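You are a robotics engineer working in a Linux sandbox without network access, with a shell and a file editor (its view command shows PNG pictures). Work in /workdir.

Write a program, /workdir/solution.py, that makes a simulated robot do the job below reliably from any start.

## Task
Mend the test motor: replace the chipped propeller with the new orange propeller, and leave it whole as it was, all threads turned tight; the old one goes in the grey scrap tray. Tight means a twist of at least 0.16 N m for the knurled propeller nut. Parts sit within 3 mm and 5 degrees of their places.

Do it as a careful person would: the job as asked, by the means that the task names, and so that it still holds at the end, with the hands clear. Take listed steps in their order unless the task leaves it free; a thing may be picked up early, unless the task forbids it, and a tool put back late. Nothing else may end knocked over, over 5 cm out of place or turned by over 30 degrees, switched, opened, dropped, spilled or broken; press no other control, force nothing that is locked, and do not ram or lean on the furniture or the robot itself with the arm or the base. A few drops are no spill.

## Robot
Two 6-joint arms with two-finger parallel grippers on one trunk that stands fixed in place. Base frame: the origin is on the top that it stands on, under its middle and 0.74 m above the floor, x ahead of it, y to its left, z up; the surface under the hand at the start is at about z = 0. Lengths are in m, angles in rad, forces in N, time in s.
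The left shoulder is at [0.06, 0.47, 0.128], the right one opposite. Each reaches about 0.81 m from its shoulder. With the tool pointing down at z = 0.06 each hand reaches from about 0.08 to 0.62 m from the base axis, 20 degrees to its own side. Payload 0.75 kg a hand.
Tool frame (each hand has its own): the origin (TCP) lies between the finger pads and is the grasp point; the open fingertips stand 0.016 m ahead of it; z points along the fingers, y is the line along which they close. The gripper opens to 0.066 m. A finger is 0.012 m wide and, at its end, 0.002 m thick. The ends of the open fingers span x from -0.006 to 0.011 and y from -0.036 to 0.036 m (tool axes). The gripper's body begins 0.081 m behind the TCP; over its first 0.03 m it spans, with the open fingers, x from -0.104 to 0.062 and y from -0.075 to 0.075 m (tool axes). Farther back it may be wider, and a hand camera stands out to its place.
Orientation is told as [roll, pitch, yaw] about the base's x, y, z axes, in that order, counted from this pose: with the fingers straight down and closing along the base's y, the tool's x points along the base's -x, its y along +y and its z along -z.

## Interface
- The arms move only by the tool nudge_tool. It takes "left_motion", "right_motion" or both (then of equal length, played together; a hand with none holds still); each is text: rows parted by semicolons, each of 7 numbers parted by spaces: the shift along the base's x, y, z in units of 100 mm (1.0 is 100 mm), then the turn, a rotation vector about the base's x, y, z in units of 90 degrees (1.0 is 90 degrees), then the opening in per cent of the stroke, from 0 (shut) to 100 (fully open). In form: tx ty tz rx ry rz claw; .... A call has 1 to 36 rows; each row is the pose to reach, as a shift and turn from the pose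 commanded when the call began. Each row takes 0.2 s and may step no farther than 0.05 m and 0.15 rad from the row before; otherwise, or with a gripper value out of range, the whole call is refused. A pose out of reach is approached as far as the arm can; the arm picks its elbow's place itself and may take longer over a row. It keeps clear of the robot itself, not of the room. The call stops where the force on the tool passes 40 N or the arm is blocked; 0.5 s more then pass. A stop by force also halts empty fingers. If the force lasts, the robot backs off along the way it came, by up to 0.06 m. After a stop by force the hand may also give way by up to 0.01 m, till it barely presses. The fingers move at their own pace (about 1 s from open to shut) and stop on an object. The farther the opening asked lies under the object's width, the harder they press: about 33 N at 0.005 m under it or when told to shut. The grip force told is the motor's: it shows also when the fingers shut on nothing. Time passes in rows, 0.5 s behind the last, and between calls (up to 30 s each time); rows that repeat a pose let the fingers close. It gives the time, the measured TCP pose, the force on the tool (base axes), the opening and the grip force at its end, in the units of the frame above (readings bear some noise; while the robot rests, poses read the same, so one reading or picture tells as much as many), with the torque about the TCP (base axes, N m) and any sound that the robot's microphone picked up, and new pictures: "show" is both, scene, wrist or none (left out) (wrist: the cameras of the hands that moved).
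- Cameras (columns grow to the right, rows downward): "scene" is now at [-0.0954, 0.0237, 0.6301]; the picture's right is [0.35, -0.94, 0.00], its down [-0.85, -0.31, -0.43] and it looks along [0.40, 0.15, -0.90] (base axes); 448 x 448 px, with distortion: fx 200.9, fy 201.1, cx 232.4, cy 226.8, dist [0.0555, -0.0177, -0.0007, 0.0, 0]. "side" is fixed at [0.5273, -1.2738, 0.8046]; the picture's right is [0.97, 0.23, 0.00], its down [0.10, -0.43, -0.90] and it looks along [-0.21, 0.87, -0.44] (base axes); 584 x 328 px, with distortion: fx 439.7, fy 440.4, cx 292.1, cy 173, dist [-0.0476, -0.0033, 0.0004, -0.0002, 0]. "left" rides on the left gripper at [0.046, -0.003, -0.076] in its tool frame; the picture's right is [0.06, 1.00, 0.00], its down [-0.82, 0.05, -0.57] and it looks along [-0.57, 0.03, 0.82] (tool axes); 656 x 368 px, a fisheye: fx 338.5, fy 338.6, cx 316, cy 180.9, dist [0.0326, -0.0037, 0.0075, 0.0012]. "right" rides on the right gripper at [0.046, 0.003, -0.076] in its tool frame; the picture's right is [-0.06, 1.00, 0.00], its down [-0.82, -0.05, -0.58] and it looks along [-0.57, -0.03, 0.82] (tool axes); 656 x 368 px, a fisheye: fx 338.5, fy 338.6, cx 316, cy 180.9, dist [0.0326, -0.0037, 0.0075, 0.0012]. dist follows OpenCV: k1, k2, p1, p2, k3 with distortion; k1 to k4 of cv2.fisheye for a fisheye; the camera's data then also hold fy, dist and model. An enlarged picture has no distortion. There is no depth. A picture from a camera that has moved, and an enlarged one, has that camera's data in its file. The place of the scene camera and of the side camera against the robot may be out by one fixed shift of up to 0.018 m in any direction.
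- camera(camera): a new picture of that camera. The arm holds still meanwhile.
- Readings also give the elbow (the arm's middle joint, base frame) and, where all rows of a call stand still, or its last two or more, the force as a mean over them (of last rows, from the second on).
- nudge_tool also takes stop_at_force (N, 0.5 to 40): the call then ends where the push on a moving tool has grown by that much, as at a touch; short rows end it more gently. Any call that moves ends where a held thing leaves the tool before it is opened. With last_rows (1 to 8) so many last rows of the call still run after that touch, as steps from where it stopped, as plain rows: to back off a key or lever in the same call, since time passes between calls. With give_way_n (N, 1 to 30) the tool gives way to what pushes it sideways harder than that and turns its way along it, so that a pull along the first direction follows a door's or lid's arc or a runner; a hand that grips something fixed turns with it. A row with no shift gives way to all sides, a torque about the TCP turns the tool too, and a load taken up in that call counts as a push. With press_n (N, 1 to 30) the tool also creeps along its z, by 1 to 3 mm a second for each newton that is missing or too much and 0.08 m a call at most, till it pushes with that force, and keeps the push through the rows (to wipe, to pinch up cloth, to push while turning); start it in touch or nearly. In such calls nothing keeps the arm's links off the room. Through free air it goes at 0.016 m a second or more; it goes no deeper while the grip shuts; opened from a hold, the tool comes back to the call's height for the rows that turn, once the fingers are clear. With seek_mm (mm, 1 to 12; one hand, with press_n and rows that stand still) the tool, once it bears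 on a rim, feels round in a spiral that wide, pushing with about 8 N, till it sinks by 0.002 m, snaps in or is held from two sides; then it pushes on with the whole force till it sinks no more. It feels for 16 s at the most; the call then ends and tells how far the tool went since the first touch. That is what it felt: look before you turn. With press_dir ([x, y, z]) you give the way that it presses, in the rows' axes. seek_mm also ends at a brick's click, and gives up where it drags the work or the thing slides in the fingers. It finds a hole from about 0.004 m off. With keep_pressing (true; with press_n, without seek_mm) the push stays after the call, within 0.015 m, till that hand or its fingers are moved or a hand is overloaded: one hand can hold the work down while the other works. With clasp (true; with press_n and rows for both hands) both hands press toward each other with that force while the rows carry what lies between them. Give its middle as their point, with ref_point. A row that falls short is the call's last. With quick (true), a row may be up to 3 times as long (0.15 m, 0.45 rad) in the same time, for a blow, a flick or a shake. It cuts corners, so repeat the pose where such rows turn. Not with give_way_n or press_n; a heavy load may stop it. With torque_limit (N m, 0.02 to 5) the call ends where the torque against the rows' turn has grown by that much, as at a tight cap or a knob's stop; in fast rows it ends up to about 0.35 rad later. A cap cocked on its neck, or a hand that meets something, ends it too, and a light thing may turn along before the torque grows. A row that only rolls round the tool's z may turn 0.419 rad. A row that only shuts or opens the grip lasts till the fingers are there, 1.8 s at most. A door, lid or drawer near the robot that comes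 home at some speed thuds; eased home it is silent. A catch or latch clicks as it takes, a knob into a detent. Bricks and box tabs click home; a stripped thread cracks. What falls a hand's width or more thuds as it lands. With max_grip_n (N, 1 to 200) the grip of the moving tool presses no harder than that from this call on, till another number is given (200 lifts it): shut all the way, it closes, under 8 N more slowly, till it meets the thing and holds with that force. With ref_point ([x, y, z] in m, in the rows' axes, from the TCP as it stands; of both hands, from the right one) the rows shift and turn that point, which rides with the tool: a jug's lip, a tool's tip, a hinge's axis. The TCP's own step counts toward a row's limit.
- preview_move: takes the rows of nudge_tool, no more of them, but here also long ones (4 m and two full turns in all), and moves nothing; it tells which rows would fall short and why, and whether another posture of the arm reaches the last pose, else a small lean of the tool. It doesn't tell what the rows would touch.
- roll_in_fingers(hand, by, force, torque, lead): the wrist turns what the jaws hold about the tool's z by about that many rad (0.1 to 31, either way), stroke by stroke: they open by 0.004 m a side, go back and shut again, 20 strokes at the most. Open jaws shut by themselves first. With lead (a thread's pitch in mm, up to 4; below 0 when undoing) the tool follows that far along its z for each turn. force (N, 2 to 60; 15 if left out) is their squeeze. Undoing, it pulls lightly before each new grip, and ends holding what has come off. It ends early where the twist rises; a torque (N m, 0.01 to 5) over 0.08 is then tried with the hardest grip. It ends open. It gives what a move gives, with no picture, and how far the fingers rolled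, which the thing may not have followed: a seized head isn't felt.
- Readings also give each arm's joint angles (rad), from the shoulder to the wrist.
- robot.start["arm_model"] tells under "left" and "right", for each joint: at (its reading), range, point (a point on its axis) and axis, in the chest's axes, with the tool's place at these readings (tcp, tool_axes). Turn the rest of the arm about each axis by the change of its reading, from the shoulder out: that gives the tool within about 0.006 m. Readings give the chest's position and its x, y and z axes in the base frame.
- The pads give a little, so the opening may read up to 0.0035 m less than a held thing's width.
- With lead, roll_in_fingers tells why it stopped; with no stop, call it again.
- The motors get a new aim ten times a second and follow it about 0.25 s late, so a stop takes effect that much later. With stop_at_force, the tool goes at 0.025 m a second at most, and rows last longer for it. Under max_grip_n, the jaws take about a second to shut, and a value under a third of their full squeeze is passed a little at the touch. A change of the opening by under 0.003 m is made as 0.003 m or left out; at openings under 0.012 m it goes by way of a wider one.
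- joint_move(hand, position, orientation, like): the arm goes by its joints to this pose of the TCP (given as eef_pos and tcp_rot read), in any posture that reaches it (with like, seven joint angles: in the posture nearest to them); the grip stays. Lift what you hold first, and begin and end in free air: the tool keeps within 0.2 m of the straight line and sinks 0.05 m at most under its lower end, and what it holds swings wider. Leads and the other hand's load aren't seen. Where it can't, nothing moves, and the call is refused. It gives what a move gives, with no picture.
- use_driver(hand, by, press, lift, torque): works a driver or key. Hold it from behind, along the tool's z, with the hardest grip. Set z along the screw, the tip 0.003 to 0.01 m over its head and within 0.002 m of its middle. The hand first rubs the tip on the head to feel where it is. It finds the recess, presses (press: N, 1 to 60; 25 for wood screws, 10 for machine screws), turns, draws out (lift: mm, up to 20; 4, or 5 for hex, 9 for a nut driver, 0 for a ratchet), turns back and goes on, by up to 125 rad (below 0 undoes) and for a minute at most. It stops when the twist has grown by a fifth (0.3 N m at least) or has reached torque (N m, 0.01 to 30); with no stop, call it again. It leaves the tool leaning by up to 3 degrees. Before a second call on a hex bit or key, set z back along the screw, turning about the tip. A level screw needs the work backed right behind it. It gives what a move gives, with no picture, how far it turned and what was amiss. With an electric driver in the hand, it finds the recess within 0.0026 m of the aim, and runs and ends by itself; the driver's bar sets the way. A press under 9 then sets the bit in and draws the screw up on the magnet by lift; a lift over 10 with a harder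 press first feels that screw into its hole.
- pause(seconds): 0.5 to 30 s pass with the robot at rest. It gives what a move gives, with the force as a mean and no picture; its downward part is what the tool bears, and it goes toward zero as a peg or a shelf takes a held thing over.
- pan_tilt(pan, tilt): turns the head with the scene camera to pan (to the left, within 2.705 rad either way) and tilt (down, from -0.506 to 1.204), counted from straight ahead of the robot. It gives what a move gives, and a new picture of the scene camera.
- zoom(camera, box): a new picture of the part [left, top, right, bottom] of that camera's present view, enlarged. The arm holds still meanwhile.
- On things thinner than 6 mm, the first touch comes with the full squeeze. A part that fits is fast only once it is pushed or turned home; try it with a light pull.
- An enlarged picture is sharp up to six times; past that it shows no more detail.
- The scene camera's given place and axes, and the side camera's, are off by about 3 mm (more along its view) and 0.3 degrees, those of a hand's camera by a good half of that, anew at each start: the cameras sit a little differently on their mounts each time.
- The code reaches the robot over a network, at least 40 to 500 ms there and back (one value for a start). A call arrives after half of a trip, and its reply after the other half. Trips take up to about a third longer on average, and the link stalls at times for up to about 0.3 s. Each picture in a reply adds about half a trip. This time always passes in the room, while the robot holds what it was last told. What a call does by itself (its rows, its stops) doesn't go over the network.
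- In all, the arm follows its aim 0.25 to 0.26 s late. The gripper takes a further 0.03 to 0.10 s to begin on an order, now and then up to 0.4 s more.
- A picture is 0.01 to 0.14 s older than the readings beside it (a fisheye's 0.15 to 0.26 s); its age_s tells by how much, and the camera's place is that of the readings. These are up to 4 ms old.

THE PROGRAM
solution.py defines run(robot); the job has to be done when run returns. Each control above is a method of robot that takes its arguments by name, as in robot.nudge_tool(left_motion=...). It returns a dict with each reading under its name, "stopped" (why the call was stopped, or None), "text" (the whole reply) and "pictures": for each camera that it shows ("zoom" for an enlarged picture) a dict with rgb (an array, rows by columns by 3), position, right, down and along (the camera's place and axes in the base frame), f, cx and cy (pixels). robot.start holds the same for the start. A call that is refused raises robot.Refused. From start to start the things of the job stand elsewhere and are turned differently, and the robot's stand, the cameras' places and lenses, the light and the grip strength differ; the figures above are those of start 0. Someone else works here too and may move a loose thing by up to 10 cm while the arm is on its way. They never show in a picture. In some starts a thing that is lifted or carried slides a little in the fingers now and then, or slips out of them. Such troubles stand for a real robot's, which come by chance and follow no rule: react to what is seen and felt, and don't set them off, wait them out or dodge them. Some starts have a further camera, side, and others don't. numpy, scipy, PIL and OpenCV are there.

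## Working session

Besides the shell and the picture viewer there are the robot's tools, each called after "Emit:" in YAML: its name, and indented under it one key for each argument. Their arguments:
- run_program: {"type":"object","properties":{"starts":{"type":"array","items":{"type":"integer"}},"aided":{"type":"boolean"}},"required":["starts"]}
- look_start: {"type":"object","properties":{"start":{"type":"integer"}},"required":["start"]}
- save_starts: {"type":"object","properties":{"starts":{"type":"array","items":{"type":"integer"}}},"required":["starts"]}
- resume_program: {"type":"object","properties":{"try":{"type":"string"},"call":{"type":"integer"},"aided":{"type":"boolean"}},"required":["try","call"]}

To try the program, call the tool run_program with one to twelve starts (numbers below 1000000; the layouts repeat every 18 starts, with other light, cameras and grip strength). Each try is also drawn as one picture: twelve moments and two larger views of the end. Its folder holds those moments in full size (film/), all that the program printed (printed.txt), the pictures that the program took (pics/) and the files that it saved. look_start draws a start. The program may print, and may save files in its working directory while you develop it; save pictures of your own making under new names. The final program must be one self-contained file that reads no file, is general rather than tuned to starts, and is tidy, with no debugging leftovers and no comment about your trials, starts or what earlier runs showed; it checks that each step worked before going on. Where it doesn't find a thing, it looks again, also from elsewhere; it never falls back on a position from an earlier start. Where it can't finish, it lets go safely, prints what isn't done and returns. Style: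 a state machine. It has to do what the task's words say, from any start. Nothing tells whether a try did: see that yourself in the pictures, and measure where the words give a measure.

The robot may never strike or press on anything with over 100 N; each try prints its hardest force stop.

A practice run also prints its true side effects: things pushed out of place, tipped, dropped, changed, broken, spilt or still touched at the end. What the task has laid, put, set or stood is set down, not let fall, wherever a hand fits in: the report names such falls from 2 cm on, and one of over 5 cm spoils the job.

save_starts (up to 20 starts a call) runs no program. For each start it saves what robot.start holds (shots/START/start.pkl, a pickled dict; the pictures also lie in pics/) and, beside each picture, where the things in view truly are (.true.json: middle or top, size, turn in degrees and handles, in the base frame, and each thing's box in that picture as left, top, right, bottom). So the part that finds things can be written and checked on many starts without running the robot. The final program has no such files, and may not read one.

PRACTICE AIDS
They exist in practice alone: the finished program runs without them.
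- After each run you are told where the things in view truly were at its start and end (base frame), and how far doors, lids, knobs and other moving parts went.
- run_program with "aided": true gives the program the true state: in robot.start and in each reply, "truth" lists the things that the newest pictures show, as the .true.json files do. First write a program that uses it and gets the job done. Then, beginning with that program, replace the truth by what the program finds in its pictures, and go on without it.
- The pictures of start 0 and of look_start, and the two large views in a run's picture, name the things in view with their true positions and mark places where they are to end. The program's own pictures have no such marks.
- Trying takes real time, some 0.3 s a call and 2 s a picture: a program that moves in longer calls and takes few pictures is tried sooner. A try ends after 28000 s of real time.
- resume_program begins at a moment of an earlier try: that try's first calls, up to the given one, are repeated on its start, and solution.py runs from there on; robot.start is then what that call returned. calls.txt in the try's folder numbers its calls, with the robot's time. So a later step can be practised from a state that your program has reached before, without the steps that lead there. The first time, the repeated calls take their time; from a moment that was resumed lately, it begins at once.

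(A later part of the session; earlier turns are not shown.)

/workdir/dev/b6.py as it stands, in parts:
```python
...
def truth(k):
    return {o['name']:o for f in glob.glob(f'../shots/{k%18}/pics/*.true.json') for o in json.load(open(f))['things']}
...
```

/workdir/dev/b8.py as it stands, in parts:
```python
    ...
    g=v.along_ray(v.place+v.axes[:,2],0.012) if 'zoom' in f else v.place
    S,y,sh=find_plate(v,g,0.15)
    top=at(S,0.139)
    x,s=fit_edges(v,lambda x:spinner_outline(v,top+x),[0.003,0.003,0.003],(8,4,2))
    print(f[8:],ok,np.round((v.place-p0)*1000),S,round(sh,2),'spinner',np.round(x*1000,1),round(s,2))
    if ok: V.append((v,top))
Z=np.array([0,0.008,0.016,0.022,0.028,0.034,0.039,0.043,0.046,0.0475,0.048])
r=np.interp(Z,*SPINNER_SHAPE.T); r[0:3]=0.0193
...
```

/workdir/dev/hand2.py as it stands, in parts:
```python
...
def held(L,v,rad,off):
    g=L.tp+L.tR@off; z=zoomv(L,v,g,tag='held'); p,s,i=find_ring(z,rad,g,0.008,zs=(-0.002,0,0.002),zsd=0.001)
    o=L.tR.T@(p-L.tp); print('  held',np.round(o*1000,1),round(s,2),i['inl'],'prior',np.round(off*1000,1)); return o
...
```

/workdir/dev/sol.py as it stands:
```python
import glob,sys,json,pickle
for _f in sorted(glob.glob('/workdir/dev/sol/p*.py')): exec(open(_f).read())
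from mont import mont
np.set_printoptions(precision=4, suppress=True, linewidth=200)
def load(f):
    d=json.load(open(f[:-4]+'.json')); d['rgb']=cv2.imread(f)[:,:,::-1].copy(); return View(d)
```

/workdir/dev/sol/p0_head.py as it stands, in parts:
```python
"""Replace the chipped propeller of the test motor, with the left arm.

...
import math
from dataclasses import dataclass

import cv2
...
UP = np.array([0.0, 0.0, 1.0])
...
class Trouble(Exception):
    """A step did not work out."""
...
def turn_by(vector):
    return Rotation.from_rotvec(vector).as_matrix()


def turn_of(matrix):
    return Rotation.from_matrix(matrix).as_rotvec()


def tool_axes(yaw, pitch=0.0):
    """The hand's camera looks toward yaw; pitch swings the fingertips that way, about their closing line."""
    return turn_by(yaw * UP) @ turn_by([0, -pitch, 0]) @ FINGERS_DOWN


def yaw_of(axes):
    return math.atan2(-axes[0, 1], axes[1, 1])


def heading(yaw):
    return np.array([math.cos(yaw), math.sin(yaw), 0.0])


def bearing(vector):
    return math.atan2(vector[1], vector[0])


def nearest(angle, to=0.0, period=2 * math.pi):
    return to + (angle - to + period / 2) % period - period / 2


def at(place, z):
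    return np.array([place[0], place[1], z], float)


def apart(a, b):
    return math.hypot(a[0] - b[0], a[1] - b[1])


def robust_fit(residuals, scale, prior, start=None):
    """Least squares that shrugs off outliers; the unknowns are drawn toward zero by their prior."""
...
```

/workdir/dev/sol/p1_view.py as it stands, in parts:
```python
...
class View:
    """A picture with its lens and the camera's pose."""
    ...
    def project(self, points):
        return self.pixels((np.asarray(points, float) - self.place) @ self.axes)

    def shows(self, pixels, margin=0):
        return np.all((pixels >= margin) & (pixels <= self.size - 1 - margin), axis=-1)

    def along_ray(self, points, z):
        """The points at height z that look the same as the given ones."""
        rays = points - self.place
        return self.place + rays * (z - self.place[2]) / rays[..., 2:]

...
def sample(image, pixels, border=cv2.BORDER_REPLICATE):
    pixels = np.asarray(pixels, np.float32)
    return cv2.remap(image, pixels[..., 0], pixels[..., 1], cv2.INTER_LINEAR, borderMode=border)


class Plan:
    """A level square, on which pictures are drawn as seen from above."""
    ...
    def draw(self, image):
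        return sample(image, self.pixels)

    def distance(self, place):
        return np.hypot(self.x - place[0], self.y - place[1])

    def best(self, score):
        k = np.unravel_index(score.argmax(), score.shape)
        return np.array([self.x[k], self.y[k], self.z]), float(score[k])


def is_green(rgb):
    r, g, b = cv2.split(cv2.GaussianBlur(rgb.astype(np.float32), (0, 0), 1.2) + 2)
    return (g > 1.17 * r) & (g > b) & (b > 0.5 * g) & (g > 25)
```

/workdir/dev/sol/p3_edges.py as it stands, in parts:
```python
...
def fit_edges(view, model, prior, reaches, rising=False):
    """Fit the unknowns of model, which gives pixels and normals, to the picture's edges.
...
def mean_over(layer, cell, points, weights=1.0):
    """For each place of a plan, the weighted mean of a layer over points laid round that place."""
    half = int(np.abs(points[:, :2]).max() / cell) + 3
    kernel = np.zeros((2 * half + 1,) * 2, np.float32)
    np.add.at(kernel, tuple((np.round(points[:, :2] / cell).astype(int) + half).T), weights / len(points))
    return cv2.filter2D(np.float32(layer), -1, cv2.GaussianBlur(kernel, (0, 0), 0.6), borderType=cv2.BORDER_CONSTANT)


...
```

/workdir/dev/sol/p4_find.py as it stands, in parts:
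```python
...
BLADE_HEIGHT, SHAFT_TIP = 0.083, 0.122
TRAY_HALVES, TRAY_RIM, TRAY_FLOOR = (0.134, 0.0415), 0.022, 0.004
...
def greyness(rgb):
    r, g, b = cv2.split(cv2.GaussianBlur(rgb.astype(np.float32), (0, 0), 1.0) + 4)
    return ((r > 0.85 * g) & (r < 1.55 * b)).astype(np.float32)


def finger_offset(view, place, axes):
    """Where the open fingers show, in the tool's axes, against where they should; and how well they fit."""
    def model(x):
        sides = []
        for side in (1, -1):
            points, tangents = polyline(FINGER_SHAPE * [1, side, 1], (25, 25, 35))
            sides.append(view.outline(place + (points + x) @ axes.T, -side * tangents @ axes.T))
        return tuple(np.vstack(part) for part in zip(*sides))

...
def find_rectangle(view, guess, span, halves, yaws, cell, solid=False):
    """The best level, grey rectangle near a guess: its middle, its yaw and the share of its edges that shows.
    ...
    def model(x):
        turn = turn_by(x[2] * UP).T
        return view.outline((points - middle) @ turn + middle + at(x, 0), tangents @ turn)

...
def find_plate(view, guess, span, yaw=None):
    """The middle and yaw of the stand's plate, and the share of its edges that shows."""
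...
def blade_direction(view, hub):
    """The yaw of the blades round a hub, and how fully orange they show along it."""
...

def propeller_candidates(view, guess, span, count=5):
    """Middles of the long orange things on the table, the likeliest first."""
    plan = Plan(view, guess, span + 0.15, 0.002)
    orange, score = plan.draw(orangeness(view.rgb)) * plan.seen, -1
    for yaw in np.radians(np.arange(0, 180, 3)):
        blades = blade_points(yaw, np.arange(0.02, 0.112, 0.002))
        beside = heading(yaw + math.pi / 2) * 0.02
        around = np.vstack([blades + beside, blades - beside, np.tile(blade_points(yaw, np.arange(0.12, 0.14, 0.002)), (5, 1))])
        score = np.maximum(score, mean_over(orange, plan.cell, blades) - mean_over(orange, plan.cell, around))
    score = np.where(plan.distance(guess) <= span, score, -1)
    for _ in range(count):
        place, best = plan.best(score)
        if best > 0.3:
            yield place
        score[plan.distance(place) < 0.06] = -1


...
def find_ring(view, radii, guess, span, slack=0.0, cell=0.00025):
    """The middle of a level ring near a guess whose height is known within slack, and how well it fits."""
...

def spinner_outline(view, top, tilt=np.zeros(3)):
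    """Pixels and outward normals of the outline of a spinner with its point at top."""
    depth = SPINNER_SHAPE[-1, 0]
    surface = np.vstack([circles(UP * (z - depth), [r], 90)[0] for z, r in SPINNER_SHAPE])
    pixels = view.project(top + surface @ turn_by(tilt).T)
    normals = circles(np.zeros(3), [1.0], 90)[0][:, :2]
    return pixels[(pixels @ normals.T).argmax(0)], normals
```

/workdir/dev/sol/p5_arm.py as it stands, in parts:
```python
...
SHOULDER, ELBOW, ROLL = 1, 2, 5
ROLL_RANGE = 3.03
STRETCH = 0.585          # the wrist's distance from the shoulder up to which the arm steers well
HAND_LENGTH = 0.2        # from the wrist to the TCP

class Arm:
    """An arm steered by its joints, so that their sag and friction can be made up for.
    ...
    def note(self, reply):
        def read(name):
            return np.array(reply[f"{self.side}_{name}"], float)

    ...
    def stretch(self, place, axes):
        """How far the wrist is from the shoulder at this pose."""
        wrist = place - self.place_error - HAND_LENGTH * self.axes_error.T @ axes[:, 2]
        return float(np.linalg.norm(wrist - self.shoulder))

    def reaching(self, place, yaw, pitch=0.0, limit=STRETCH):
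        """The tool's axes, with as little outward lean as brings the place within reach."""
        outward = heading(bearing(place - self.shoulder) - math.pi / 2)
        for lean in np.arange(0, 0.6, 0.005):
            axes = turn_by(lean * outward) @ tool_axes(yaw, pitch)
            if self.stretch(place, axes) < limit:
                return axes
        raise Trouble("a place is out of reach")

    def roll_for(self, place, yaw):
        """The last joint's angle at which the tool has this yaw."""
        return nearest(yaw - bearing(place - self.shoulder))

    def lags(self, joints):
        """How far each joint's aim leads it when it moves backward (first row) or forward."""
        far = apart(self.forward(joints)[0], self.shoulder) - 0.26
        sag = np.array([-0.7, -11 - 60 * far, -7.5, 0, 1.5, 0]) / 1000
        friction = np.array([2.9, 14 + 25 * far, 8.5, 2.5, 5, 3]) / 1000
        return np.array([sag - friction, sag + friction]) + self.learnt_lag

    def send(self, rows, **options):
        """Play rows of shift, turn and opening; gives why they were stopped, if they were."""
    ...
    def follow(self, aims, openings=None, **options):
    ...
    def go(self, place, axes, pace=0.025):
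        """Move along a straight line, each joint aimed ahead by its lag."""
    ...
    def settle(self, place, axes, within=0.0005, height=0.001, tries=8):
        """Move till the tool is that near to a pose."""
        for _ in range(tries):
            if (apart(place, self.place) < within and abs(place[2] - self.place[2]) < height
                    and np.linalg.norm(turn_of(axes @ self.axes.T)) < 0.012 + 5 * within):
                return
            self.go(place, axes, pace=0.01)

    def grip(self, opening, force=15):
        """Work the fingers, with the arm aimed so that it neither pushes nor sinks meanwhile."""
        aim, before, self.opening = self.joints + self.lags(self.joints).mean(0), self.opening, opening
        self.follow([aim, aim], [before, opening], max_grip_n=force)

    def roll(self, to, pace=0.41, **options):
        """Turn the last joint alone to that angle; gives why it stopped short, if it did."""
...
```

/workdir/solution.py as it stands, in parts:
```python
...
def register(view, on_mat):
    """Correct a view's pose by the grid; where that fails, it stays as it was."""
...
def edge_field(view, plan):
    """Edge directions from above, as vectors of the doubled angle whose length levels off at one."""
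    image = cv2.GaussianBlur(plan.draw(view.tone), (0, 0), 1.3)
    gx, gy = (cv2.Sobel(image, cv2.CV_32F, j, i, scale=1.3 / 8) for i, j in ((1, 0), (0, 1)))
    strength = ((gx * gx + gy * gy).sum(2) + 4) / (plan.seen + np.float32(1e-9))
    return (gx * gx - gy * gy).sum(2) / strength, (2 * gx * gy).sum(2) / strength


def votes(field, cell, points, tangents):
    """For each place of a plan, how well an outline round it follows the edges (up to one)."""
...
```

```bash
cd /workdir/dev; python3 - <<'E'
s=open('b8.py').read()
s=s.replace("    S,y,sh=find_plate(v,g,0.15)","    S,y,sh=find_plate(v,g,0.15) if '010_' not in f else find_plate(v,[0.3415,0.079,0],0.02,math.radians(-130))")
s=s.replace("    print(f[8:],ok","    0 and print(f[8:],ok")
s=s[:s.index('Z=np.array')]+'''
Z=np.array([0,0.008,0.016,0.022,0.028,0.033,0.038,0.042,0.045,0.047,0.048])
def shape(p):
    u=np.clip((Z-0.028)/0.02,0,1)
    return np.column_stack([Z,np.where(Z<=0.028,np.interp(Z,[0,0.016,0.028],p[:3]),p[2]*(1-u**(1+p[3]*100))**(p[4]*100))])
p=np.array([0.0196,0.0194,0.016,0.005,0.007])
for it in range(3):
    SPINNER_SHAPE=shape(p); E=[]
    for v,top in V:
        uv,n=spinner_outline(v,top); img=cv2.GaussianBlur(v.tone,(0,0),0.8); t=np.arange(-7,7.1,0.25)
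        a=sample(img,uv[:,None]+t[None,:,None]*n[:,None]); g=np.linalg.norm(a[:,8:]-a[:,:-8],axis=2); t=t[4:-4]
        k=(g*np.exp(-0.5*(t/4)**2)).argmax(1); E.append((uv+t[k][:,None]*n,(g.max(1)>8)&v.shows(uv,8)))
    def res(x):
        global SPINNER_SHAPE
        SPINNER_SHAPE=shape(p+x); out=[]
        for (v,top),(e,ok) in zip(V,E):
            uv,n=spinner_outline(v,top); out.append(((uv-e)*n).sum(1)[ok])
        return np.concatenate(out)
    x,left=robust_fit(res,1.0,[0.001]*5); p=p+x; print(np.round(p*1000,2),np.median(np.abs(left)))
SPINNER_SHAPE=shape(p); print(np.round(SPINNER_SHAPE*1000,1).tolist())
for v,top in V:
    x,s=fit_edges(v,lambda x:spinner_outline(v,top+x),[0.003,0.003,0.003],(8,4,2)); print(np.round(x*1000,1),round(s,2),end='; ')
'''
open('b8.py','w').write(s)
E
python3 b8.py
```

```text
[19.89 19.33 15.31  4.73  6.18] 0.743248614916588
[19.95 19.35 15.22  4.45  5.98] 0.7258135596061475
[19.95 19.34 15.24  4.11  5.9 ] 0.7619452355335572
[[0.0, 20.0], [8.0, 19.6], [16.0, 19.3], [22.0, 17.3], [28.0, 15.2], [33.0, 13.9], [38.0, 11.5], [42.0, 8.8], [45.0, 6.0], [47.0, 3.2], [48.0, 0.0]]
[ 1.3 -0.9 -0.8] 0.82; [ 3.2 -0.7 -2.3] 0.87; [-0.   0.2 -0.2] 0.52; [-0.2  0.4 -0.2] 0.6; [-0.  -0.2  0.8] 0.58; [-0.1  0.5 -0.9] 0.7; [-0.8 -0.  -0.8] 0.7; [ 0.7 -1.5  3.4] 0.39; [-0.1  0.1 -1. ] 0.69; [ 0.1  0.  -0.5] 0.71; [-0.1 -0.2 -0.1] 0.63; [1.8 1.6 0.2] 0.13; 
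```

```bash
cd /workdir/dev; python3 - <<'E'
s=open('sol/p4_find.py').read()
import re
s=re.sub(r"SPINNER_SHAPE = .*\n","SPINNER_SHAPE = np.array([[0, 19.9], [8, 19.6], [16, 19.3], [22, 17.3], [28, 15.2], [33, 13.9], [38, 11.5],\n                          [42, 8.8], [45, 6.0], [47, 3.2], [48, 0]]) / 1000\n",s)
s+='''def find_spinner(view, guess, span, slack=0.0):
    """The point of an upright spinner near a guess whose height is known within slack, and how well it fits."""
    pixels, normals = spinner_outline(view, guess)
    middle = guess - UP * SPINNER_SHAPE[-1, 0] / 2
    rim = view.along_ray(view.place + view.rays(pixels), middle[2])
    sides = np.roll(rim, -3, 0) - np.roll(rim, 3, 0)
    plan = Plan(view, middle, span + 0.045, 0.0007)
    score = votes(edge_field(view, plan), plan.cell, rim - middle, sides / np.linalg.norm(sides, axis=1)[:, None])
    score += 0.5 * mean_over(plan.draw(greyness(view.rgb)), plan.cell, 0.8 * (rim - middle))
    top = at(plan.best(np.where(plan.distance(middle) <= span, score, -1))[0], guess[2])
    x, share = fit_edges(view, lambda x: spinner_outline(view, top + x), [0.003, 0.003, max(slack, 1e-5)], (10, 6, 4))
    return top + x, share


'''
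s=s.replace("def spinner_outline(view, top, tilt=np.zeros(3)):","def spinner_outline(view, top):").replace("view.project(top + surface @ turn_by(tilt).T)","view.project(top + surface)")
s=s.replace("    pixels, normals = spinner_outline(view, guess)\n","    pixels, _ = spinner_outline(view, guess)\n")
open('sol/p4_find.py','w').write(s)
s=open('sol/p1_view.py').read()
s=s.replace('''    def shows(self''','''    def rays(self, pixels):
        """Unit directions of pixels, found by walking along the lens model."""
        slopes = np.zeros_like(pixels, float)
        for _ in range(30):
            rays = np.column_stack([slopes, np.ones(len(slopes))])
            slopes += (pixels - self.pixels(rays)) / self.focal
        return rays / np.linalg.norm(rays, axis=1, keepdims=True) @ self.axes.T

    def shows(self''')
open('sol/p1_view.py','w').write(s)
s=open('sol/p5_arm.py').read()
s=s.replace('''    def reaching(self, place, yaw, pitch=0.0, limit=STRETCH):
        """The tool's axes, with as little outward lean as brings the place within reach."""
        outward = heading(bearing(place - self.shoulder) - math.pi / 2)
        for lean in np.arange(0, 0.6, 0.005):
            axes = turn_by(lean * outward) @ tool_axes(yaw, pitch)
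''','''    def reaching(self, place, yaw, pitch=0.0, about=None, limit=STRETCH):
        """The tool's axes, with as little outward lean (about a level line) as brings the place within reach."""
        across = bearing(place - self.shoulder) - math.pi / 2
        hinge = heading(across if about is None else nearest(about, across, math.pi))
        for lean in np.arange(0, 0.7, 0.005):
            axes = turn_by(lean * hinge) @ tool_axes(yaw, pitch)
''')
s=s.replace('''    def grip(self, opening, force=15):
        """Work the fingers, with the arm aimed so that it neither pushes nor sinks meanwhile."""
        aim, before, self.opening = self.joints + self.lags(self.joints).mean(0), self.opening, opening
        self.follow([aim, aim], [before, opening], max_grip_n=force)
''','''    def slide(self, place, axes, step=0.003):
        """Go up or down in short, steered steps; gives False where something is in the way."""
        way, learnt, stalls = np.sign(place[2] - self.place[2]), self.learnt_lag.copy(), 0
        for _ in range(40):
            height = self.place[2]
            left = (place[2] - height) * way
            if left < 0.0007:
                return True
            self.go(at(place, height + way * min(step, left)), axes)
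            resistance = -way * self.force[2]
            stalls = stalls + 1 if resistance > 11 and (self.place[2] - height) * way < 0.4 * min(step, left) else 0
            if stalls > 1 or resistance > 22:
                break
        self.learnt_lag = learnt
        return False

    def grip(self, gap, force=15):
        """Work the fingers, with the arm aimed so that it neither pushes nor sinks meanwhile."""
        aim, before = self.joints + self.lags(self.joints).mean(0), self.opening
        self.opening = min(100.0, 100 * gap / FULL_GAP)
        self.follow([aim, aim], [before, self.opening], max_grip_n=force)
''')
s=s.replace("ROLL_RANGE = 3.03\n","ROLL_RANGE = 3.03\nFULL_GAP = 0.066\n")
open('sol/p5_arm.py','w').write(s)
s=open('sol/p0_head.py').read()
s=s.replace("from dataclasses import dataclass\n","from collections import Counter\nfrom dataclasses import dataclass\nfrom enum import Enum, auto\n")
open('sol/p0_head.py','w').write(s)
E
cat > sol/p6_eyes.py <<'E'
# ---------------------------------------------------------------- looking

BENCH = np.array([0.34, 0.14, 0.0])      # the middle of what the arm can work on
BENCH_HALF = 0.34


class Eyes:
    """The hand's camera and the scene camera, with their pictures put into the grid's frame."""

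    def __init__(self, robot, arm):
        self.robot, self.arm = robot, arm
        self.lens = View(robot.start["pictures"][arm.side])
        self.told_mount = arm.axes.T @ (self.lens.place - arm.place)
        self.mount, self.mount_axes, self.mount_fit = self.told_mount, arm.axes.T @ self.lens.axes, 0.0
        self.head, self.head_shift, self.head_turn = None, np.zeros(3), np.eye(3)
        self.mat = np.array([[-1.0, -1.0], [1.0, 1.0]])
        self.fixed = False
        self.measure_mount(self.lens, arm.place, arm.axes)

    def on_mat(self, x, y):
        return (x > self.mat[0, 0]) & (x < self.mat[1, 0]) & (y > self.mat[0, 1]) & (y < self.mat[1, 1])

    def measure_mount(self, view, place, axes):
        """Learn where the camera sits on the hand from where it shows the open fingers."""
        if self.arm.width > FULL_GAP - 0.0005:
            offset, share = finger_offset(view, place, axes)
            if share > self.mount_fit:
                self.mount, self.mount_fit = self.told_mount - offset, share

    def hand_view(self, picture):
        """A picture of the hand's camera, posed by the arm's known error; and the tool's pose as read."""
        view, arm = View(picture), self.arm
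        axes = arm.read_axes if "dist" not in picture else view.axes @ self.mount_axes.T
        place = view.place - axes @ self.told_mount
        if "dist" in picture and self.mount_fit < 0.9:
            self.measure_mount(view, place, axes)
        view.place = place + arm.place_error + arm.axes_error @ axes @ self.mount
        view.axes = arm.axes_error @ view.axes
        return view, place, axes

    def look(self):
        """A picture from the hand; where it shows the grid, the arm learns its true pose from it."""
        side = self.arm.side
        view, place, axes = self.hand_view(self.robot.camera(camera=side)["pictures"][side])
        self.fixed = register(view, self.on_mat)
        if self.fixed:
            true_axes = view.axes @ self.mount_axes.T
            self.arm.axes_error = true_axes @ axes.T
            self.arm.place_error = view.place - true_axes @ self.mount - place
        return view

    def zoom(self, camera, wide, point, half):
        middle = wide.project(point)
        half = np.clip(half * wide.focal[0] / np.linalg.norm(point - wide.place), wide.size[0] / 12, wide.size[1] / 2 - 1)
        middle = np.clip(middle, half, wide.size - half)
        return self.robot.zoom(camera=camera, box=[int(x) for x in (*middle - half, *middle + half)])["pictures"]["zoom"]

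    def close_up(self, point, half=0.024):
        """An enlarged picture from the hand."""
        self.lens.place, self.lens.axes = self.arm.place + self.arm.axes @ self.mount, self.arm.axes @ self.mount_axes
        return self.hand_view(self.zoom(self.arm.side, self.lens, point, half))[0]

    def head_view(self, picture):
        view = View(picture)
        view.place, view.axes = view.place + self.head_shift, self.head_turn @ view.axes
        return view

    def turn_head(self, pan, tilt):
        self.head_shift, self.head_turn = np.zeros(3), np.eye(3)
        self.head = View(self.robot.pan_tilt(pan=pan, tilt=tilt)["pictures"]["scene"])

    def overview(self, point=BENCH, half=BENCH_HALF):
        """An enlarged picture from the head."""
        return self.head_view(self.zoom("scene", self.head, point, half))

    def correct_head(self, view, shift, turn):
        """Shift and turn a picture from the head, and all that follow."""
        self.head_shift, self.head_turn = self.head_shift + shift, turn @ self.head_turn
        for each in (view, self.head):
            each.place, each.axes = each.place + shift, turn @ each.axes

    def register_head(self, view):
        place, axes = view.place, view.axes
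        found = register(view, self.on_mat)
        shift, turn = view.place - place, view.axes @ axes.T
        view.place, view.axes = place, axes
        self.correct_head(view, shift, turn)
        return found

    def find_mat(self, view, near):
        """Note the bounds of the mat round a place; gives a plan with the room that is free on it."""
        plan = Plan(view, BENCH, 0.42, 0.003)
        green = (plan.draw(is_green(view.rgb).astype(np.float32)) > 0.5) & plan.seen
        green = cv2.morphologyEx(green.astype(np.uint8), cv2.MORPH_OPEN, np.ones((3, 3), np.uint8))
        labels = cv2.connectedComponents(green, connectivity=4)[1]
        counts = np.bincount(labels[(plan.distance(near) < 0.2) & (green > 0)], minlength=2)
        if counts.max() < 500:
            raise Trouble("the mat does not show")
        mat = labels == counts.argmax()
        self.mat = np.array([[f(plan.x[mat]), f(plan.y[mat])] for f in (np.min, np.max)]) + [[-0.006], [0.006]]
        mat = cv2.morphologyEx((green & self.on_mat(plan.x, plan.y)).astype(np.uint8), cv2.MORPH_CLOSE, np.ones((3, 3), np.uint8))
        plan.room = cv2.distanceTransform(mat, cv2.DIST_L2, 5) * plan.cell
        return plan


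E
cat > sol/p7_job.py <<'E'
# ---------------------------------------------------------------- the job

REST = np.array([0.26, 0.42, 0.30])
OTHER_REST = np.array([0.28, -0.42, 0.28])
PINCH = np.array([0.003, 0.0, 0.0174])   # the fingertips' middle, in the tool's axes
TRAVEL_HEIGHT = 0.185
STROKE_END = 2.85
NUT_GRIP_HEIGHT = 0.1125
NUT_RUN = 0.008                          # how far the nut rises till it is off the thread
THREAD_PITCH = 0.00125
TIGHT, TIGHT_AIM = 0.17, 0.21            # N m
FULL_GRIP = 200
PATIENCE = 6


@dataclass(eq=False)
class Part:
    name: str
    height: float
    width: float
    seat: float              # height of its underside on the motor
    rings: tuple             # radii of the edges on its top
    tips: float              # how far over its underside the fingertips hold it
    place: np.ndarray = None
    yaw: float = None

    @property
    def has_blades(self):
        return "propeller" in self.name

    def find(self, view, guess, span, slack=0.0, cell=0.00025):
        """The middle of its top near a guess, and how well it fits."""
        if self.rings:
            return find_ring(view, self.rings, guess, span, slack, cell)
        return find_spinner(view, guess, span, slack)


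class State(Enum):
    SURVEY = auto()
    UNSCREW = auto()
    TAKE_OFF = auto()
    SET_ASIDE = auto()
    SCRAP = auto()
    PICK_UP = auto()
    PUT_ON = auto()
    SCREW_ON = auto()
    SEARCH = auto()
    INSPECT = auto()
    DONE = auto()


class Job:
    """The state machine.  Each state's method notes what it achieved; the next state follows from that."""

    def __init__(self, robot):
        self.robot, self.arm = robot, Arm(robot, "left")
        self.eyes = Eyes(robot, self.arm)
        self.old = Part("chipped propeller", 0.012, 0.025, 0.077, (0.0074, 0.0111), 0.003)
        self.new = Part("new propeller", 0.012, 0.025, 0.077, (0.0074, 0.0111), 0.003)
        self.washer = Part("washer", 0.008, 0.023, 0.089, (0.0043, 0.0105), 0.0025)
        self.nut = Part("nut", 0.014, 0.026, 0.097, (0.0043, 0.012), 0.0025)
        self.spinner = Part("spinner", 0.048, 0.039, 0.091, (), 0.003)
        self.on_motor = [self.old, self.washer, self.nut, self.spinner]
        self.wanted = [self.new, self.washer, self.nut, self.spinner]
        self.nut_state = "tight"
        self.stand = self.blade_yaw = self.stance = self.plan = self.tray = None
        self.held = self.hold = self.hold_pitch = self.hold_skew = self.lost = None
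        self.surveyed = self.scrapped = self.inspected = False
        self.failures = Counter()

    # ---- the machine

    def next_step(self):
        stripping = self.old in self.on_motor
        if not self.surveyed:
            return State.SURVEY, None
        if self.lost:
            return State.SEARCH, self.lost
        if self.held is self.old:
            return State.SCRAP, self.old
        if self.held:
            return (State.SET_ASIDE if stripping else State.PUT_ON), self.held
        if stripping:
            top = self.on_motor[-1]
            return (State.UNSCREW if top is self.nut and self.nut_state != "free" else State.TAKE_OFF), top
        if not self.scrapped:
            return State.PICK_UP, self.old
        if self.nut in self.on_motor and self.nut_state != "tight":
            return State.SCREW_ON, self.nut
        if self.on_motor != self.wanted:
            return State.PICK_UP, self.wanted[len(self.on_motor)]
        return (State.DONE if self.inspected else State.INSPECT), None

    def work(self):
        while True:
            state, part = self.next_step()
            if state is State.DONE:
                print("The motor is mended.")
                return
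            try:
                getattr(self, state.name.lower())(part)
            except Trouble as trouble:
                print(f"{state.name}{f' ({part.name})' if part else ''}: {trouble}")
                self.failures[state, part] += 1
                self.recover()
                if self.failures[state, part] >= PATIENCE:
                    return self.give_up()

    def recover(self):
        """Get clear after a trouble, and note whether what was held is still there."""
        arm = self.arm
        if self.held and not self.holds(self.held):
            self.lost, self.held = self.held, None
            self.lost.place = arm.place
        for _ in range(2):
            try:
                if not self.held:
                    arm.grip(max(arm.width + 0.012, 0.04))
                self.rise()
                return
            except Trouble as trouble:
                print(f"While getting clear: {trouble}")

    def give_up(self):
        try:
            if self.held:
                self.set_aside(self.held)
            self.rest()
        except Trouble as trouble:
            print(f"While getting clear: {trouble}")
        undone = [f"the {part.name} is not on the motor" for part in self.wanted if part not in self.on_motor]
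        undone += ["the chipped propeller is not in the tray"] * (not self.scrapped)
        undone += ["the nut is not tight"] * (self.nut_state != "tight")
        print("Not done: " + "; ".join(undone or ["the last check failed"]) + ".")

    # ---- getting about

    def rise(self, height=TRAVEL_HEIGHT):
        arm = self.arm
        if arm.place[2] < height - 0.01:
            place = at(arm.place, height)
            arm.go(place, arm.reaching(place, yaw_of(arm.axes), pitch_of(arm.axes)), pace=0.015)

    def travel(self, place, yaw, pitch=0.0, about=None):
        """Up, across and down to a pose."""
        arm = self.arm
        self.rise()
        over = at(place, max(place[2], TRAVEL_HEIGHT))
        arm.go(over, arm.reaching(over, yaw, pitch, about))
        if place[2] < TRAVEL_HEIGHT:
            arm.go(place, arm.reaching(place, yaw, pitch, about))

    def rest(self):
        self.travel(REST + at(self.arm.place_error, 0), 0.0)

    def mat_in_view(self, place, yaw):
        """The share of free mat in what the hand's camera would show from over a place."""
        ahead, aside = np.meshgrid(np.linspace(-0.02, 0.2, 12), np.linspace(-0.14, 0.14, 15))
        points = at(place, 0) + ahead[..., None] * heading(yaw) + aside[..., None] * heading(yaw + math.pi / 2)
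        cells = (points[..., 1::-1] - [self.plan.y[0, 0], self.plan.x[0, 0]]) / self.plan.cell
        return float(np.mean(sample(self.plan.room, cells) > 0))

    def table_yaw(self, place, yaws):
        """The yaw from which the mat shows best, with the gripper's body clear of the motor and the leaflet."""
        def merit(yaw):
            body = place + np.outer(np.linspace(-0.06, 0.11, 10), heading(yaw))
            gap = min(min(apart(point, self.stand) for point in body) - 0.07, self.eyes.mat[1, 0] + 0.03 - body[:, 0].max())
            return (self.mat_in_view(place, yaw) + 30 * min(gap - 0.04, 0)
                    - 100 * (abs(self.arm.roll_for(place, yaw)) > STROKE_END))

        return max(yaws, key=merit)

    def choose_stance(self):
        """The yaw and pitch at which parts go on and off the motor: across the blades, within reach, the mat in view."""
        arm, high, stances = self.arm, at(self.stand, 0.15), []
        for skew in np.arange(-0.45, 0.46, 0.05):
            for yaw in (self.blade_yaw + skew, self.blade_yaw + skew + math.pi):
                pitches = [p for p in np.arange(0, -0.5, -0.01) if arm.stretch(high, tool_axes(yaw, p)) < STRETCH]
                if pitches and abs(arm.roll_for(high, yaw)) < STROKE_END:
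                    stances.append((self.mat_in_view(high, yaw) + 3 * pitches[0] - 0.5 * abs(skew), yaw, pitches[0]))
        if not stances:
            raise Trouble("the motor is out of reach")
        self.stance = max(stances)[1:]

    def free_spot(self):
        """A place on the mat where a part can be set down and picked up again."""
        plan, room = self.plan, self.plan.room
        for part in (self.washer, self.nut, self.spinner, self.new, self.old):
            if part.place is not None:
                for along in np.linspace(-0.11, 0.11, 9) if part.has_blades else [0]:
                    room = np.minimum(room, plan.distance(part.place + along * heading(part.yaw or 0)) - 0.02)
        from_stand, from_shoulder = plan.distance(self.stand), plan.distance(self.arm.shoulder + self.arm.place_error)
        shortfalls = (0.055 - room, 0.16 - from_stand, 0.28 - from_shoulder, from_shoulder - 0.5,
                      plan.x - self.eyes.mat[1, 0] + 0.07)
        merit = -sum(np.maximum(each, 0) for each in shortfalls) - 0.03 * from_stand + 0.03 * np.minimum(room, 0.08)
        spot, _ = plan.best(np.where(room > 0.02, merit, -1))
        return spot

    # ---- seeing the work

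    def see_stand(self, view, span=0.02):
        """Bring the stand's place up to date from a picture."""
        place, yaw, share = find_plate(view, self.stand, span, self.blade_yaw)
        if share < 0.3 and apart(place, self.stand) > 0.004:
            place, yaw, share = find_plate(view, self.stand, 0.12)
            if share < 0.35:
                raise Trouble("the stand does not show where it was")
        self.stand, self.blade_yaw = at(place, 0), nearest(yaw, self.blade_yaw, math.pi / 2)

    def see_part(self, part, guess, span, slack=0.0):
        """The middle of a part's top, from close by."""
        view = self.eyes.close_up(guess, 0.02 + span / 2) if part.rings else self.eyes.look()
        return part.find(view, guess, span, slack)

    def holds(self, part):
        return -0.004 < self.arm.width - part.width < 0.002

    def check_hold(self):
        """See that the held part is still there, and how it sits in the fingers."""
        arm = self.arm
        if not self.holds(self.held):
            raise Trouble("it is no longer in the fingers")
        top, score = self.see_part(self.held, arm.place + arm.axes @ self.hold, 0.008, 0.004)
        if score > 0.4:
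            self.hold = arm.axes.T @ (top - arm.place)

    def tool_for(self, underside, axes):
        """Where the tool is when the middle of the held part's underside is at a place."""
        return underside + UP * self.held.height - axes @ self.hold

    # ---- handling

    def grasp(self, part, top, axes, yaw=None):
        """Come down round a part from just over it and close the fingers."""
        arm = self.arm
        place = top + UP * (part.tips - part.height) - axes @ PINCH
        arm.settle(at(place, arm.place[2]), axes, within=0.0012, height=0.004)
        if not arm.slide(place + 0.002 * UP, axes, step=0.008):
            raise Trouble("the fingers met something")
        arm.settle(place, axes, within=0.0008)
        arm.grip(0, 15 if part is self.spinner else 20)
        if not self.holds(part):
            raise Trouble(f"the fingers closed to {arm.width * 1000:.0f} mm")
        self.held, self.hold, self.hold_pitch = part, arm.axes.T @ (top - arm.place) * [1, 0, 1], pitch_of(arm.axes)
        self.hold_skew = 0.0 if yaw is None else nearest(yaw_of(arm.axes) - yaw, 0, math.pi)

    def release(self, spread=0.016):
        part, self.held = self.held, None
        self.arm.grip(part.width + spread)

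    # ---- the states

    def survey(self, _):
        """Clear the view, then find the stand, the mat, the tray and the new propeller."""
        arm, eyes = self.arm, self.eyes
        self.park_other_arm()
        arm.grip(FULL_GAP)
        self.rest()
        tries = self.failures[State.SURVEY, None]
        eyes.turn_head(0.33 + 0.15 * math.sin(2 * tries), 1.0 - 0.05 * tries)
        view = eyes.overview()
        self.stand, yaw, _ = find_plate(view, BENCH, 0.26)
        eyes.find_mat(view, self.stand)
        eyes.register_head(view)
        self.stand, yaw, share = find_plate(view, self.stand, 0.04)
        blades, orange = blade_direction(view, at(self.stand, BLADE_HEIGHT))
        if share < 0.35 or orange < 0.4:
            raise Trouble("the motor does not show")
        self.blade_yaw = nearest(yaw, blades, math.pi / 2)
        self.plan = eyes.find_mat(view, self.stand)
        arm.place_error = at(eyes.head_shift, 0)
        self.choose_stance()
        self.travel(at(self.stand, 0.2) - 0.03 * heading(self.stance[0]), *self.stance)
        seen = eyes.look()
        place, yaw, share = find_plate(seen, self.stand, 0.08)
        if not eyes.fixed or share < 0.3:
            raise Trouble("the hand's camera does not show the stand on its mat")
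        eyes.correct_head(view, at(place - self.stand, 0), np.eye(3))
        self.stand, self.blade_yaw = at(place, 0), nearest(yaw, self.blade_yaw, math.pi / 2)
        self.plan = eyes.find_mat(view, self.stand)
        self.choose_stance()
        self.see_tray(view, at([0.28, 0.0], TRAY_RIM), 0.3, np.arange(0, math.pi, 0.04))
        self.see_propeller(self.new, view)
        self.surveyed = True

    def park_other_arm(self):
        other = Arm(self.robot, "right")
        other.note(self.robot.pause(seconds=0.5))
        if other.place[1] > OTHER_REST[1] + 0.07:
            shift = OTHER_REST - other.place
            if other.send([(shift * k / 16, np.zeros(3), 100) for k in range(1, 17)]):
                raise Trouble("the right arm could not get out of the way")

    def see_tray(self, view, guess, span, yaws):
        place, yaw, share = find_rectangle(view, guess, span, TRAY_HALVES, yaws, 0.002)
        if share < 0.3:
            raise Trouble("the tray does not show")
        self.tray = place, yaw

    def see_propeller(self, part, view):
        for guess in propeller_candidates(view, at(BENCH, part.height / 2), 0.32):
            top, score = part.find(view, at(guess, part.height), 0.02, cell=0.0007)
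            if score > 0.6:
                part.place, part.yaw = at(top, 0), blade_direction(view, at(top, part.height / 2))[0]
                return
        raise Trouble(f"the {part.name} does not show")

    def over_motor(self, height, yaw, pitch):
        """Hover over the shaft and look where the stand is."""
        if apart(self.arm.place, self.stand) > 0.05 or abs(nearest(yaw_of(self.arm.axes) - yaw)) > 0.3:
            self.travel(at(self.stand, max(height, TRAVEL_HEIGHT)), yaw, pitch)
            self.see_stand(self.eyes.look())
        place = at(self.stand, height) - tool_axes(yaw, pitch) @ (PINCH if self.held is None else self.hold) * [1, 1, 0]
        self.arm.settle(place, self.arm.reaching(place, yaw, pitch, limit=STRETCH + 0.008), within=0.003, height=0.005)
        self.see_stand(self.eyes.look())

    def top_on_motor(self, part):
        rise = NUT_RUN if part is self.nut and self.nut_state == "free" else 0
        return at(self.stand, part.seat + rise + part.height)

    def take_off(self, part):
        arm, axes = self.arm, tool_axes(*self.stance)
        if arm.width < part.width + 0.018:
            arm.grip(part.width + 0.022)
        self.over_motor(0.165 if part is self.spinner else 0.15, *self.stance)
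        top = self.top_on_motor(part)
        self.grasp(part, top, axes, self.blade_yaw)
        self.on_motor.remove(part)
        part.place = None
        axes = tool_axes(self.stance[0], self.hold_pitch)
        if not arm.slide(self.tool_for(at(self.stand, SHAFT_TIP + 0.006), axes), axes, step=0.006):
            arm.slide(self.tool_for(top - UP * part.height, axes), axes)
            self.release()
            self.on_motor.append(part)
            if part is self.nut:
                self.nut_state = "loose"
            raise Trouble("it does not come off")

    def set_aside(self, part):
        arm, spot = self.arm, self.free_spot()
        yaw = self.table_yaw(spot, np.arange(-math.pi, math.pi, 0.2))
        axes = tool_axes(yaw, self.hold_pitch)
        self.travel(self.tool_for(at(spot, 0.075), axes), yaw, self.hold_pitch)
        self.eyes.look()
        arm.go(self.tool_for(at(spot, 0.025), axes), axes, pace=0.015)
        self.eyes.look()
        self.check_hold()
        arm.slide(self.tool_for(at(spot, 0.006), axes), axes, step=0.008)
        arm.slide(self.tool_for(at(spot, 0.0005), axes), axes)
        part.place, part.yaw = at(arm.place + arm.axes @ self.hold, 0), yaw - self.hold_skew
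        self.release()
        self.rise()

    def pick_up(self, part):
        arm, eyes = self.arm, self.eyes
        pitch, skew = self.stance[1], nearest(self.stance[0] - self.blade_yaw, 0, math.pi)
        if arm.width < part.width + 0.018:
            arm.grip(part.width + 0.022)
        for _ in range(3):
            yaws = part.yaw + skew + np.array([0, math.pi]) if part.has_blades else np.arange(-math.pi, math.pi, 0.2)
            yaw = self.table_yaw(part.place, yaws)
            self.travel(at(part.place, 0.12) - 0.015 * heading(yaw), yaw, pitch)
            view, before = eyes.look(), part.place
            top, score = part.find(view, at(part.place, part.height), 0.02, cell=0.0004)
            if score < 0.5:
                self.lost = part
                raise Trouble("it is not where it was")
            part.place = at(top, 0)
            if part.has_blades:
                part.yaw = blade_direction(view, at(top, part.height / 2))[0]
                yaw = nearest(part.yaw + skew, yaw, math.pi)
            if apart(before, part.place) < 0.03:
                break
        axes = tool_axes(yaw, pitch)
        arm.go(top + UP * 0.014 - axes @ PINCH, axes, pace=0.015)
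        eyes.look()
        top, score = self.see_part(part, top, 0.008, 0.0 if eyes.fixed else 0.004)
        if score < 0.4:
            raise Trouble("it does not show from close by")
        self.grasp(part, top, axes, part.yaw)
        part.place = None
        self.rise()

    def put_on(self, part):
        arm = self.arm
        yaw = nearest(self.blade_yaw + self.hold_skew, self.stance[0], math.pi) if part.has_blades else self.stance[0]
        axes = tool_axes(yaw, self.hold_pitch)
        self.over_motor(self.tool_for(UP * (SHAFT_TIP + 0.014), axes)[2], yaw, self.hold_pitch)
        seat = part.seat + (NUT_RUN if part is self.nut else 0)
        for attempt in range(9):
            self.check_hold()
            aim = self.stand + 0.0006 * math.sqrt(attempt) * heading(2.4 * attempt)
            arm.settle(self.tool_for(at(aim, SHAFT_TIP + 0.004), axes), axes, within=0.0004, height=0.002)
            if arm.slide(self.tool_for(at(aim, SHAFT_TIP - 0.005), axes), axes, step=0.0025):
                arm.slide(self.tool_for(at(aim, seat - (0.004 if part is self.spinner else 0)), axes), axes, step=0.004)
            if not self.holds(part):
                raise Trouble("it is no longer in the fingers")
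            if arm.place[2] < self.tool_for(at(aim, seat + 0.004), axes)[2]:
                break
            arm.slide(self.tool_for(at(aim, SHAFT_TIP + 0.01), axes), axes, step=0.006)
            self.see_stand(self.eyes.look())
        else:
            raise Trouble("it does not go onto the shaft")
        self.release()
        self.on_motor.append(part)
        if part is self.nut:
            self.nut_state = "free"
        else:
            self.rise()

    def straddle_nut(self, roll):
        """Set the open fingers round the nut, their turning axis on its middle; gives the height of its top."""
        arm, place = self.arm, at(self.stand, NUT_GRIP_HEIGHT)
        yaw = roll + bearing(place - arm.place_error - arm.shoulder)
        if arm.place[2] > 0.135 or abs(arm.joints[ROLL] - roll) > 0.3:
            if arm.width < self.nut.width + 0.01:
                arm.grip(self.nut.width + 0.014)
            self.over_motor(0.15, yaw, 0.0)
            place = at(self.stand, NUT_GRIP_HEIGHT)
            if not arm.slide(place + 0.004 * UP, arm.reaching(place, yaw, limit=0.594), step=0.008):
                raise Trouble("the fingers met something")
            self.eyes.look()
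        top, score = self.see_part(self.nut, at(self.stand, 0.111 + NUT_RUN / 2), 0.006, 0.004)
        if score > 0.35:
            self.stand = at(top, 0)
        place = at(self.stand, NUT_GRIP_HEIGHT)
        arm.settle(place, arm.reaching(place, yaw, limit=0.594), within=0.0008, height=0.0015)
        return top[2]

    def grip_nut(self, force):
        self.arm.grip(0, force)
        if not self.holds(self.nut):
            raise Trouble("the fingers missed the nut")

    def unscrew(self, nut):
        arm = self.arm
        strokes = math.ceil((NUT_RUN / THREAD_PITCH + 0.5) * math.pi / STROKE_END) if self.nut_state == "tight" else 2
        for stroke in range(strokes):
            self.straddle_nut(-STROKE_END)
            self.grip_nut(FULL_GRIP if stroke == 0 else 15)
            self.nut_state = "loose"
            if arm.roll(STROKE_END):
                raise Trouble("the turn was stopped")
            arm.grip(nut.width + 0.01)
            if stroke < strokes - 1:
                arm.roll(-STROKE_END)
        self.nut_state = "free"

    def screw_on(self, nut):
        arm, turned = self.arm, 0.0
        for _ in range(12):
            self.straddle_nut(STROKE_END)
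            near = turned + 2 * STROKE_END > 0.85 * NUT_RUN / THREAD_PITCH * 2 * math.pi
            self.grip_nut(FULL_GRIP if near else 15)
            self.nut_state = "loose"
            seated = arm.roll(-STROKE_END, pace=0.16 if near else 0.41, torque_limit=0.08 if near else 0.1)
            turned += STROKE_END - arm.joints[ROLL]
            arm.grip(nut.width + 0.01)
            arm.roll(STROKE_END)
            if seated and self.tighten():
                self.nut_state = "tight"
                self.rise()
                return
        raise Trouble("the nut does not come tight")

    def tighten(self):
        """Turn the seated nut in small steps till it takes the twist; gives whether it did."""
        arm = self.arm
        self.straddle_nut(STROKE_END)
        idle = []
        for _ in range(3):
            arm.roll(arm.aim[ROLL] - 0.05)
            idle.append(arm.twist)
        self.grip_nut(FULL_GRIP)
        twists = []
        for _ in range(24):
            arm.roll(arm.aim[ROLL] - 0.05)
            twists.append(arm.twist - np.mean(idle))
            if len(twists) > 1 and min(twists[-2:]) > TIGHT_AIM - 0.02:
                break
        arm.grip(self.nut.width + 0.01)
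        return np.mean(sorted(twists)[-2:]) > TIGHT

    def scrap(self, part):
        arm = self.arm
        for height in (0.1, 0.05):
            middle, along = self.tray
            yaw = nearest(along, 0, math.pi) + self.hold_skew
            spot = middle + 0.006 * heading(nearest(along + math.pi / 2, bearing(middle - arm.shoulder), math.pi))
            place = at(spot, height + 0.02)
            if height > 0.05:
                self.travel(place, yaw, self.hold_pitch, along)
                self.see_tray(self.eyes.look(), middle, 0.03, along + np.arange(-0.12, 0.13, 0.03))
            else:
                axes = arm.reaching(place, yaw, self.hold_pitch, along)
                arm.settle(self.tool_for(at(spot, height), axes), axes, within=0.003, height=0.005)
                self.eyes.look()
        lean = np.linalg.norm(turn_of(axes @ tool_axes(yaw, self.hold_pitch).T))
        arm.slide(self.tool_for(at(spot, TRAY_FLOOR + 0.002 + 0.014 * lean), axes), axes, step=0.006)
        if not self.holds(part):
            raise Trouble("it is no longer in the fingers")
        self.release(0.008)
        self.scrapped = True
        arm.go(arm.place - 0.04 * axes[:, 2], axes, pace=0.01)
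        self.rise()

    def search(self, part):
        raise Trouble("it cannot be found")

    def inspect(self, _):
        self.rest()
        self.inspected = True


def run(robot):
    Job(robot).work()
E
python3 - <<'E'
s=open('/workdir/dev/sol/p0_head.py').read()
s=s.replace('''def heading(''','''def pitch_of(axes):
    return math.atan2(axes[2, 0], -axes[2, 2])


def heading(''',1)
open('/workdir/dev/sol/p0_head.py','w').write(s)
E
cat > dbg.py <<'E'


# ================= development wrapper
import pickle, traceback, os
np.set_printoptions(precision=1, suppress=True, linewidth=200)
RESUME = None
VERBOSE = 1
class Proxy:
    def __init__(s, robot):
        s._r = robot; s.start = robot.start; s.Refused = robot.Refused; s.t = robot.start.get('time_s', 0); s.truth = {}; s.n = 0
    def __getattr__(s, k):
        f = getattr(s._r, k)
        def g(**kw):
            r = f(**kw); s.t = r.get('time_s', s.t); s.n += 1
            for o in r.get('truth') or []: s.truth[o['name']] = dict(o, t=s.t)
            for l in r.get('text', '').split('\n'):
                if 'sound' in l.lower() or 'heard' in l.lower(): print('      SOUND', s.t, l)
            if r.get('stopped'): print('      STOP', s.t, k, r['stopped'])
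            return r
        return g
def mm(x): return np.round(np.asarray(x, float) * 1000, 1)
def wrap(owner, name, after):
    f = owner[name] if isinstance(owner, dict) else getattr(owner, name)
    def g(*a, **k):
        r = f(*a, **k)
        try: after(r, *a, **k)
        except Exception: traceback.print_exc()
        return r
    if isinstance(owner, dict): owner[name] = g
    else: setattr(owner, name, g)
def run(robot):
    P = Proxy(robot); G = globals(); G = Job.work.__globals__
    def say(*a): print('   ', *a)
    wrap(Eyes, 'look', lambda r, e: say('look', P.t, e.fixed, mm(e.arm.place_error), np.degrees(turn_of(e.arm.axes_error)), 'tcp', mm(e.arm.place)))
    wrap(G, 'find_plate', lambda r, *a: say('plate', mm(r[0][:2]), round(math.degrees(r[1]), 1), round(r[2], 2)))
    wrap(Part, 'find', lambda r, p, v, g, *a, **k: say('find', p.name, mm(r[0]), 'd', mm(r[0] - g), round(r[1], 2)))
    wrap(Job, 'see_tray', lambda r, j, *a: say('tray', mm(j.tray[0]), round(math.degrees(j.tray[1]), 1)))
    wrap(Job, 'check_hold', lambda r, j: say('hold', mm(j.hold)))
    wrap(Job, 'choose_stance', lambda r, j: say('stance', np.degrees(j.stance), 'mount', mm(j.eyes.mount - j.eyes.told_mount), round(j.eyes.mount_fit, 2), 'mat', mm(j.eyes.mat).ravel()))
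    wrap(Arm, 'slide', lambda r, a, p, *b, **k: say('slide', P.t, r, mm(p - a.place), 'z', mm(a.place[2]), 'F', a.force))
    wrap(Arm, 'settle', lambda r, a, p, *b, **k: say('settle', P.t, mm(p - a.place)))
    wrap(Arm, 'grip', lambda r, a, g, *b: say('grip', P.t, mm(g), mm(a.width), 'tcp', mm(a.place), 'F', a.force))
    wrap(Arm, 'roll', lambda r, a, to, **k: say('roll', P.t, round(to, 2), round(a.joints[ROLL], 3), 'T', a.twist, 'tcp', mm(a.place), 'F', a.force, mm(a.width)))
    if RESUME:
        job = pickle.load(open(RESUME, 'rb')) if False else None
        job = Job.__new__(Job); job.__dict__ = unpack(pickle.load(open(RESUME, 'rb')), P)
    else:
        job = Job(P)
    step = job.next_step; count = [0]
    def next_step():
        st, part = step(); count[0] += 1
        names = ('stand', 'nut', 'washer', 'spinner', 'propeller')
        print(f'== {count[0]} t={P.t} {st.name} {part.name if part else ""}', ' '.join(f"[{n.split()[0][:5]}{n.split()[-1][:3]} {mm(o['centre'])} {o['yaw']:.0f} {o['tilt']:.0f}]" for n, o in P.truth.items() if any(k in n for k in names) and 'centre' in o))
        pickle.dump(pack(job), open(f'state{count[0]}.pkl', 'wb'))
        return st, part
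    job.next_step = next_step
    job.work()
def pack(job):
    parts = [k for k, v in job.__dict__.items() if isinstance(v, Part) and k not in ('held', 'lost')]
    def p(v):
        if isinstance(v, Part): return ('PART', [k for k in parts if getattr(job, k) is v][0])
        if isinstance(v, (Arm, Eyes, View, Plan)): return ('OBJ', type(v).__name__, {k: p(x) for k, x in v.__dict__.items() if k not in ('robot', 'arm', 'tone')})
        if isinstance(v, list): return [p(x) for x in v]
        return v
    return {k: p(v) for k, v in job.__dict__.items() if k not in ('robot', 'next_step', 'failures') and k not in parts}, {k: getattr(job, k).__dict__ for k in parts}
def unpack(data, robot):
    d, ps = data; parts = {}
    for k, v in ps.items(): parts[k] = Part.__new__(Part); parts[k].__dict__ = v
    def u(v):
        if isinstance(v, tuple) and len(v) and isinstance(v[0], str) and v[0] == 'PART': return parts[v[1]]
        if isinstance(v, tuple) and len(v) and isinstance(v[0], str) and v[0] == 'OBJ':
            c = dict(Arm=Arm, Eyes=Eyes, View=View, Plan=Plan)[v[1]]; o = c.__new__(c); o.__dict__ = {k: u(x) for k, x in v[2].items()}
            if c is View: o.tone = 50 * np.log(o.rgb.astype(np.float32) + 12)
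            return o
        if isinstance(v, list): return [u(x) for x in v]
        return v
    d = {k: u(v) for k, v in d.items()}; d.update(parts, robot=robot, failures=Counter())
    d['arm'].robot = d['eyes'].robot = robot; d['eyes'].arm = d['arm']
    return d
E
cat > build.sh <<'E'
#!/bin/bash
# build.sh final | dev | RUN STATE
cd /workdir/dev
if [ "$1" = final ]; then cat sol/p*.py > ../solution.py; exit; fi
cat sol/p*.py dbg.py > ../solution.py
if [ "$1" != dev ]; then
  sed -i "s#^RESUME = None#RESUME = '/workdir/runs/$1/state$2.pkl'#" ../solution.py
  T=$(grep "^== $2 t=" ../runs/$1/printed.txt | sed 's/.* t=\([0-9.]*\).*/\1/')
  grep " $T s" ../runs/$1/calls.txt | tail -3
fi
python3 -m py_compile ../solution.py
E
chmod +x build.sh; ./build.sh dev; python3 - <<'E'
import os; os.chdir('/workdir/dev'); exec(open('sol.py').read())
print(pitch_of(tool_axes(1,0.2)),yaw_of(tool_axes(1,0.2)),tool_axes(0,0.2)[:,2])
for k in range(0,18,3):
    s=pickle.load(open(f'../shots/{k}/start.pkl','rb'))
    class R: start=s
    j=Job(R); print(np.round((j.eyes.mount-j.eyes.told_mount)*1000,1),j.eyes.mount_fit)
print([k for k in json.load(open(glob.glob('../runs/032_start53/pics/*zoom.json')[0]))])
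E
```

```text
-0.2 1.0 [ 0.1987  0.     -0.9801]
[ 1.8 -0.1 -2.9] 0.8470588235294118
[ 1.5 -2.3 -4.4] 0.8705882352941177
[-1.7 -0.3  1.8] 0.8588235294117647
[-1.2  0.   2.8] 0.7764705882352941
[ 0.8  1.  -2.2] 0.8588235294117647
[-1.4  0.8  0.6] 0.7941176470588235
['position', 'right', 'down', 'along', 'f', 'cx', 'cy', 'age_s']
```

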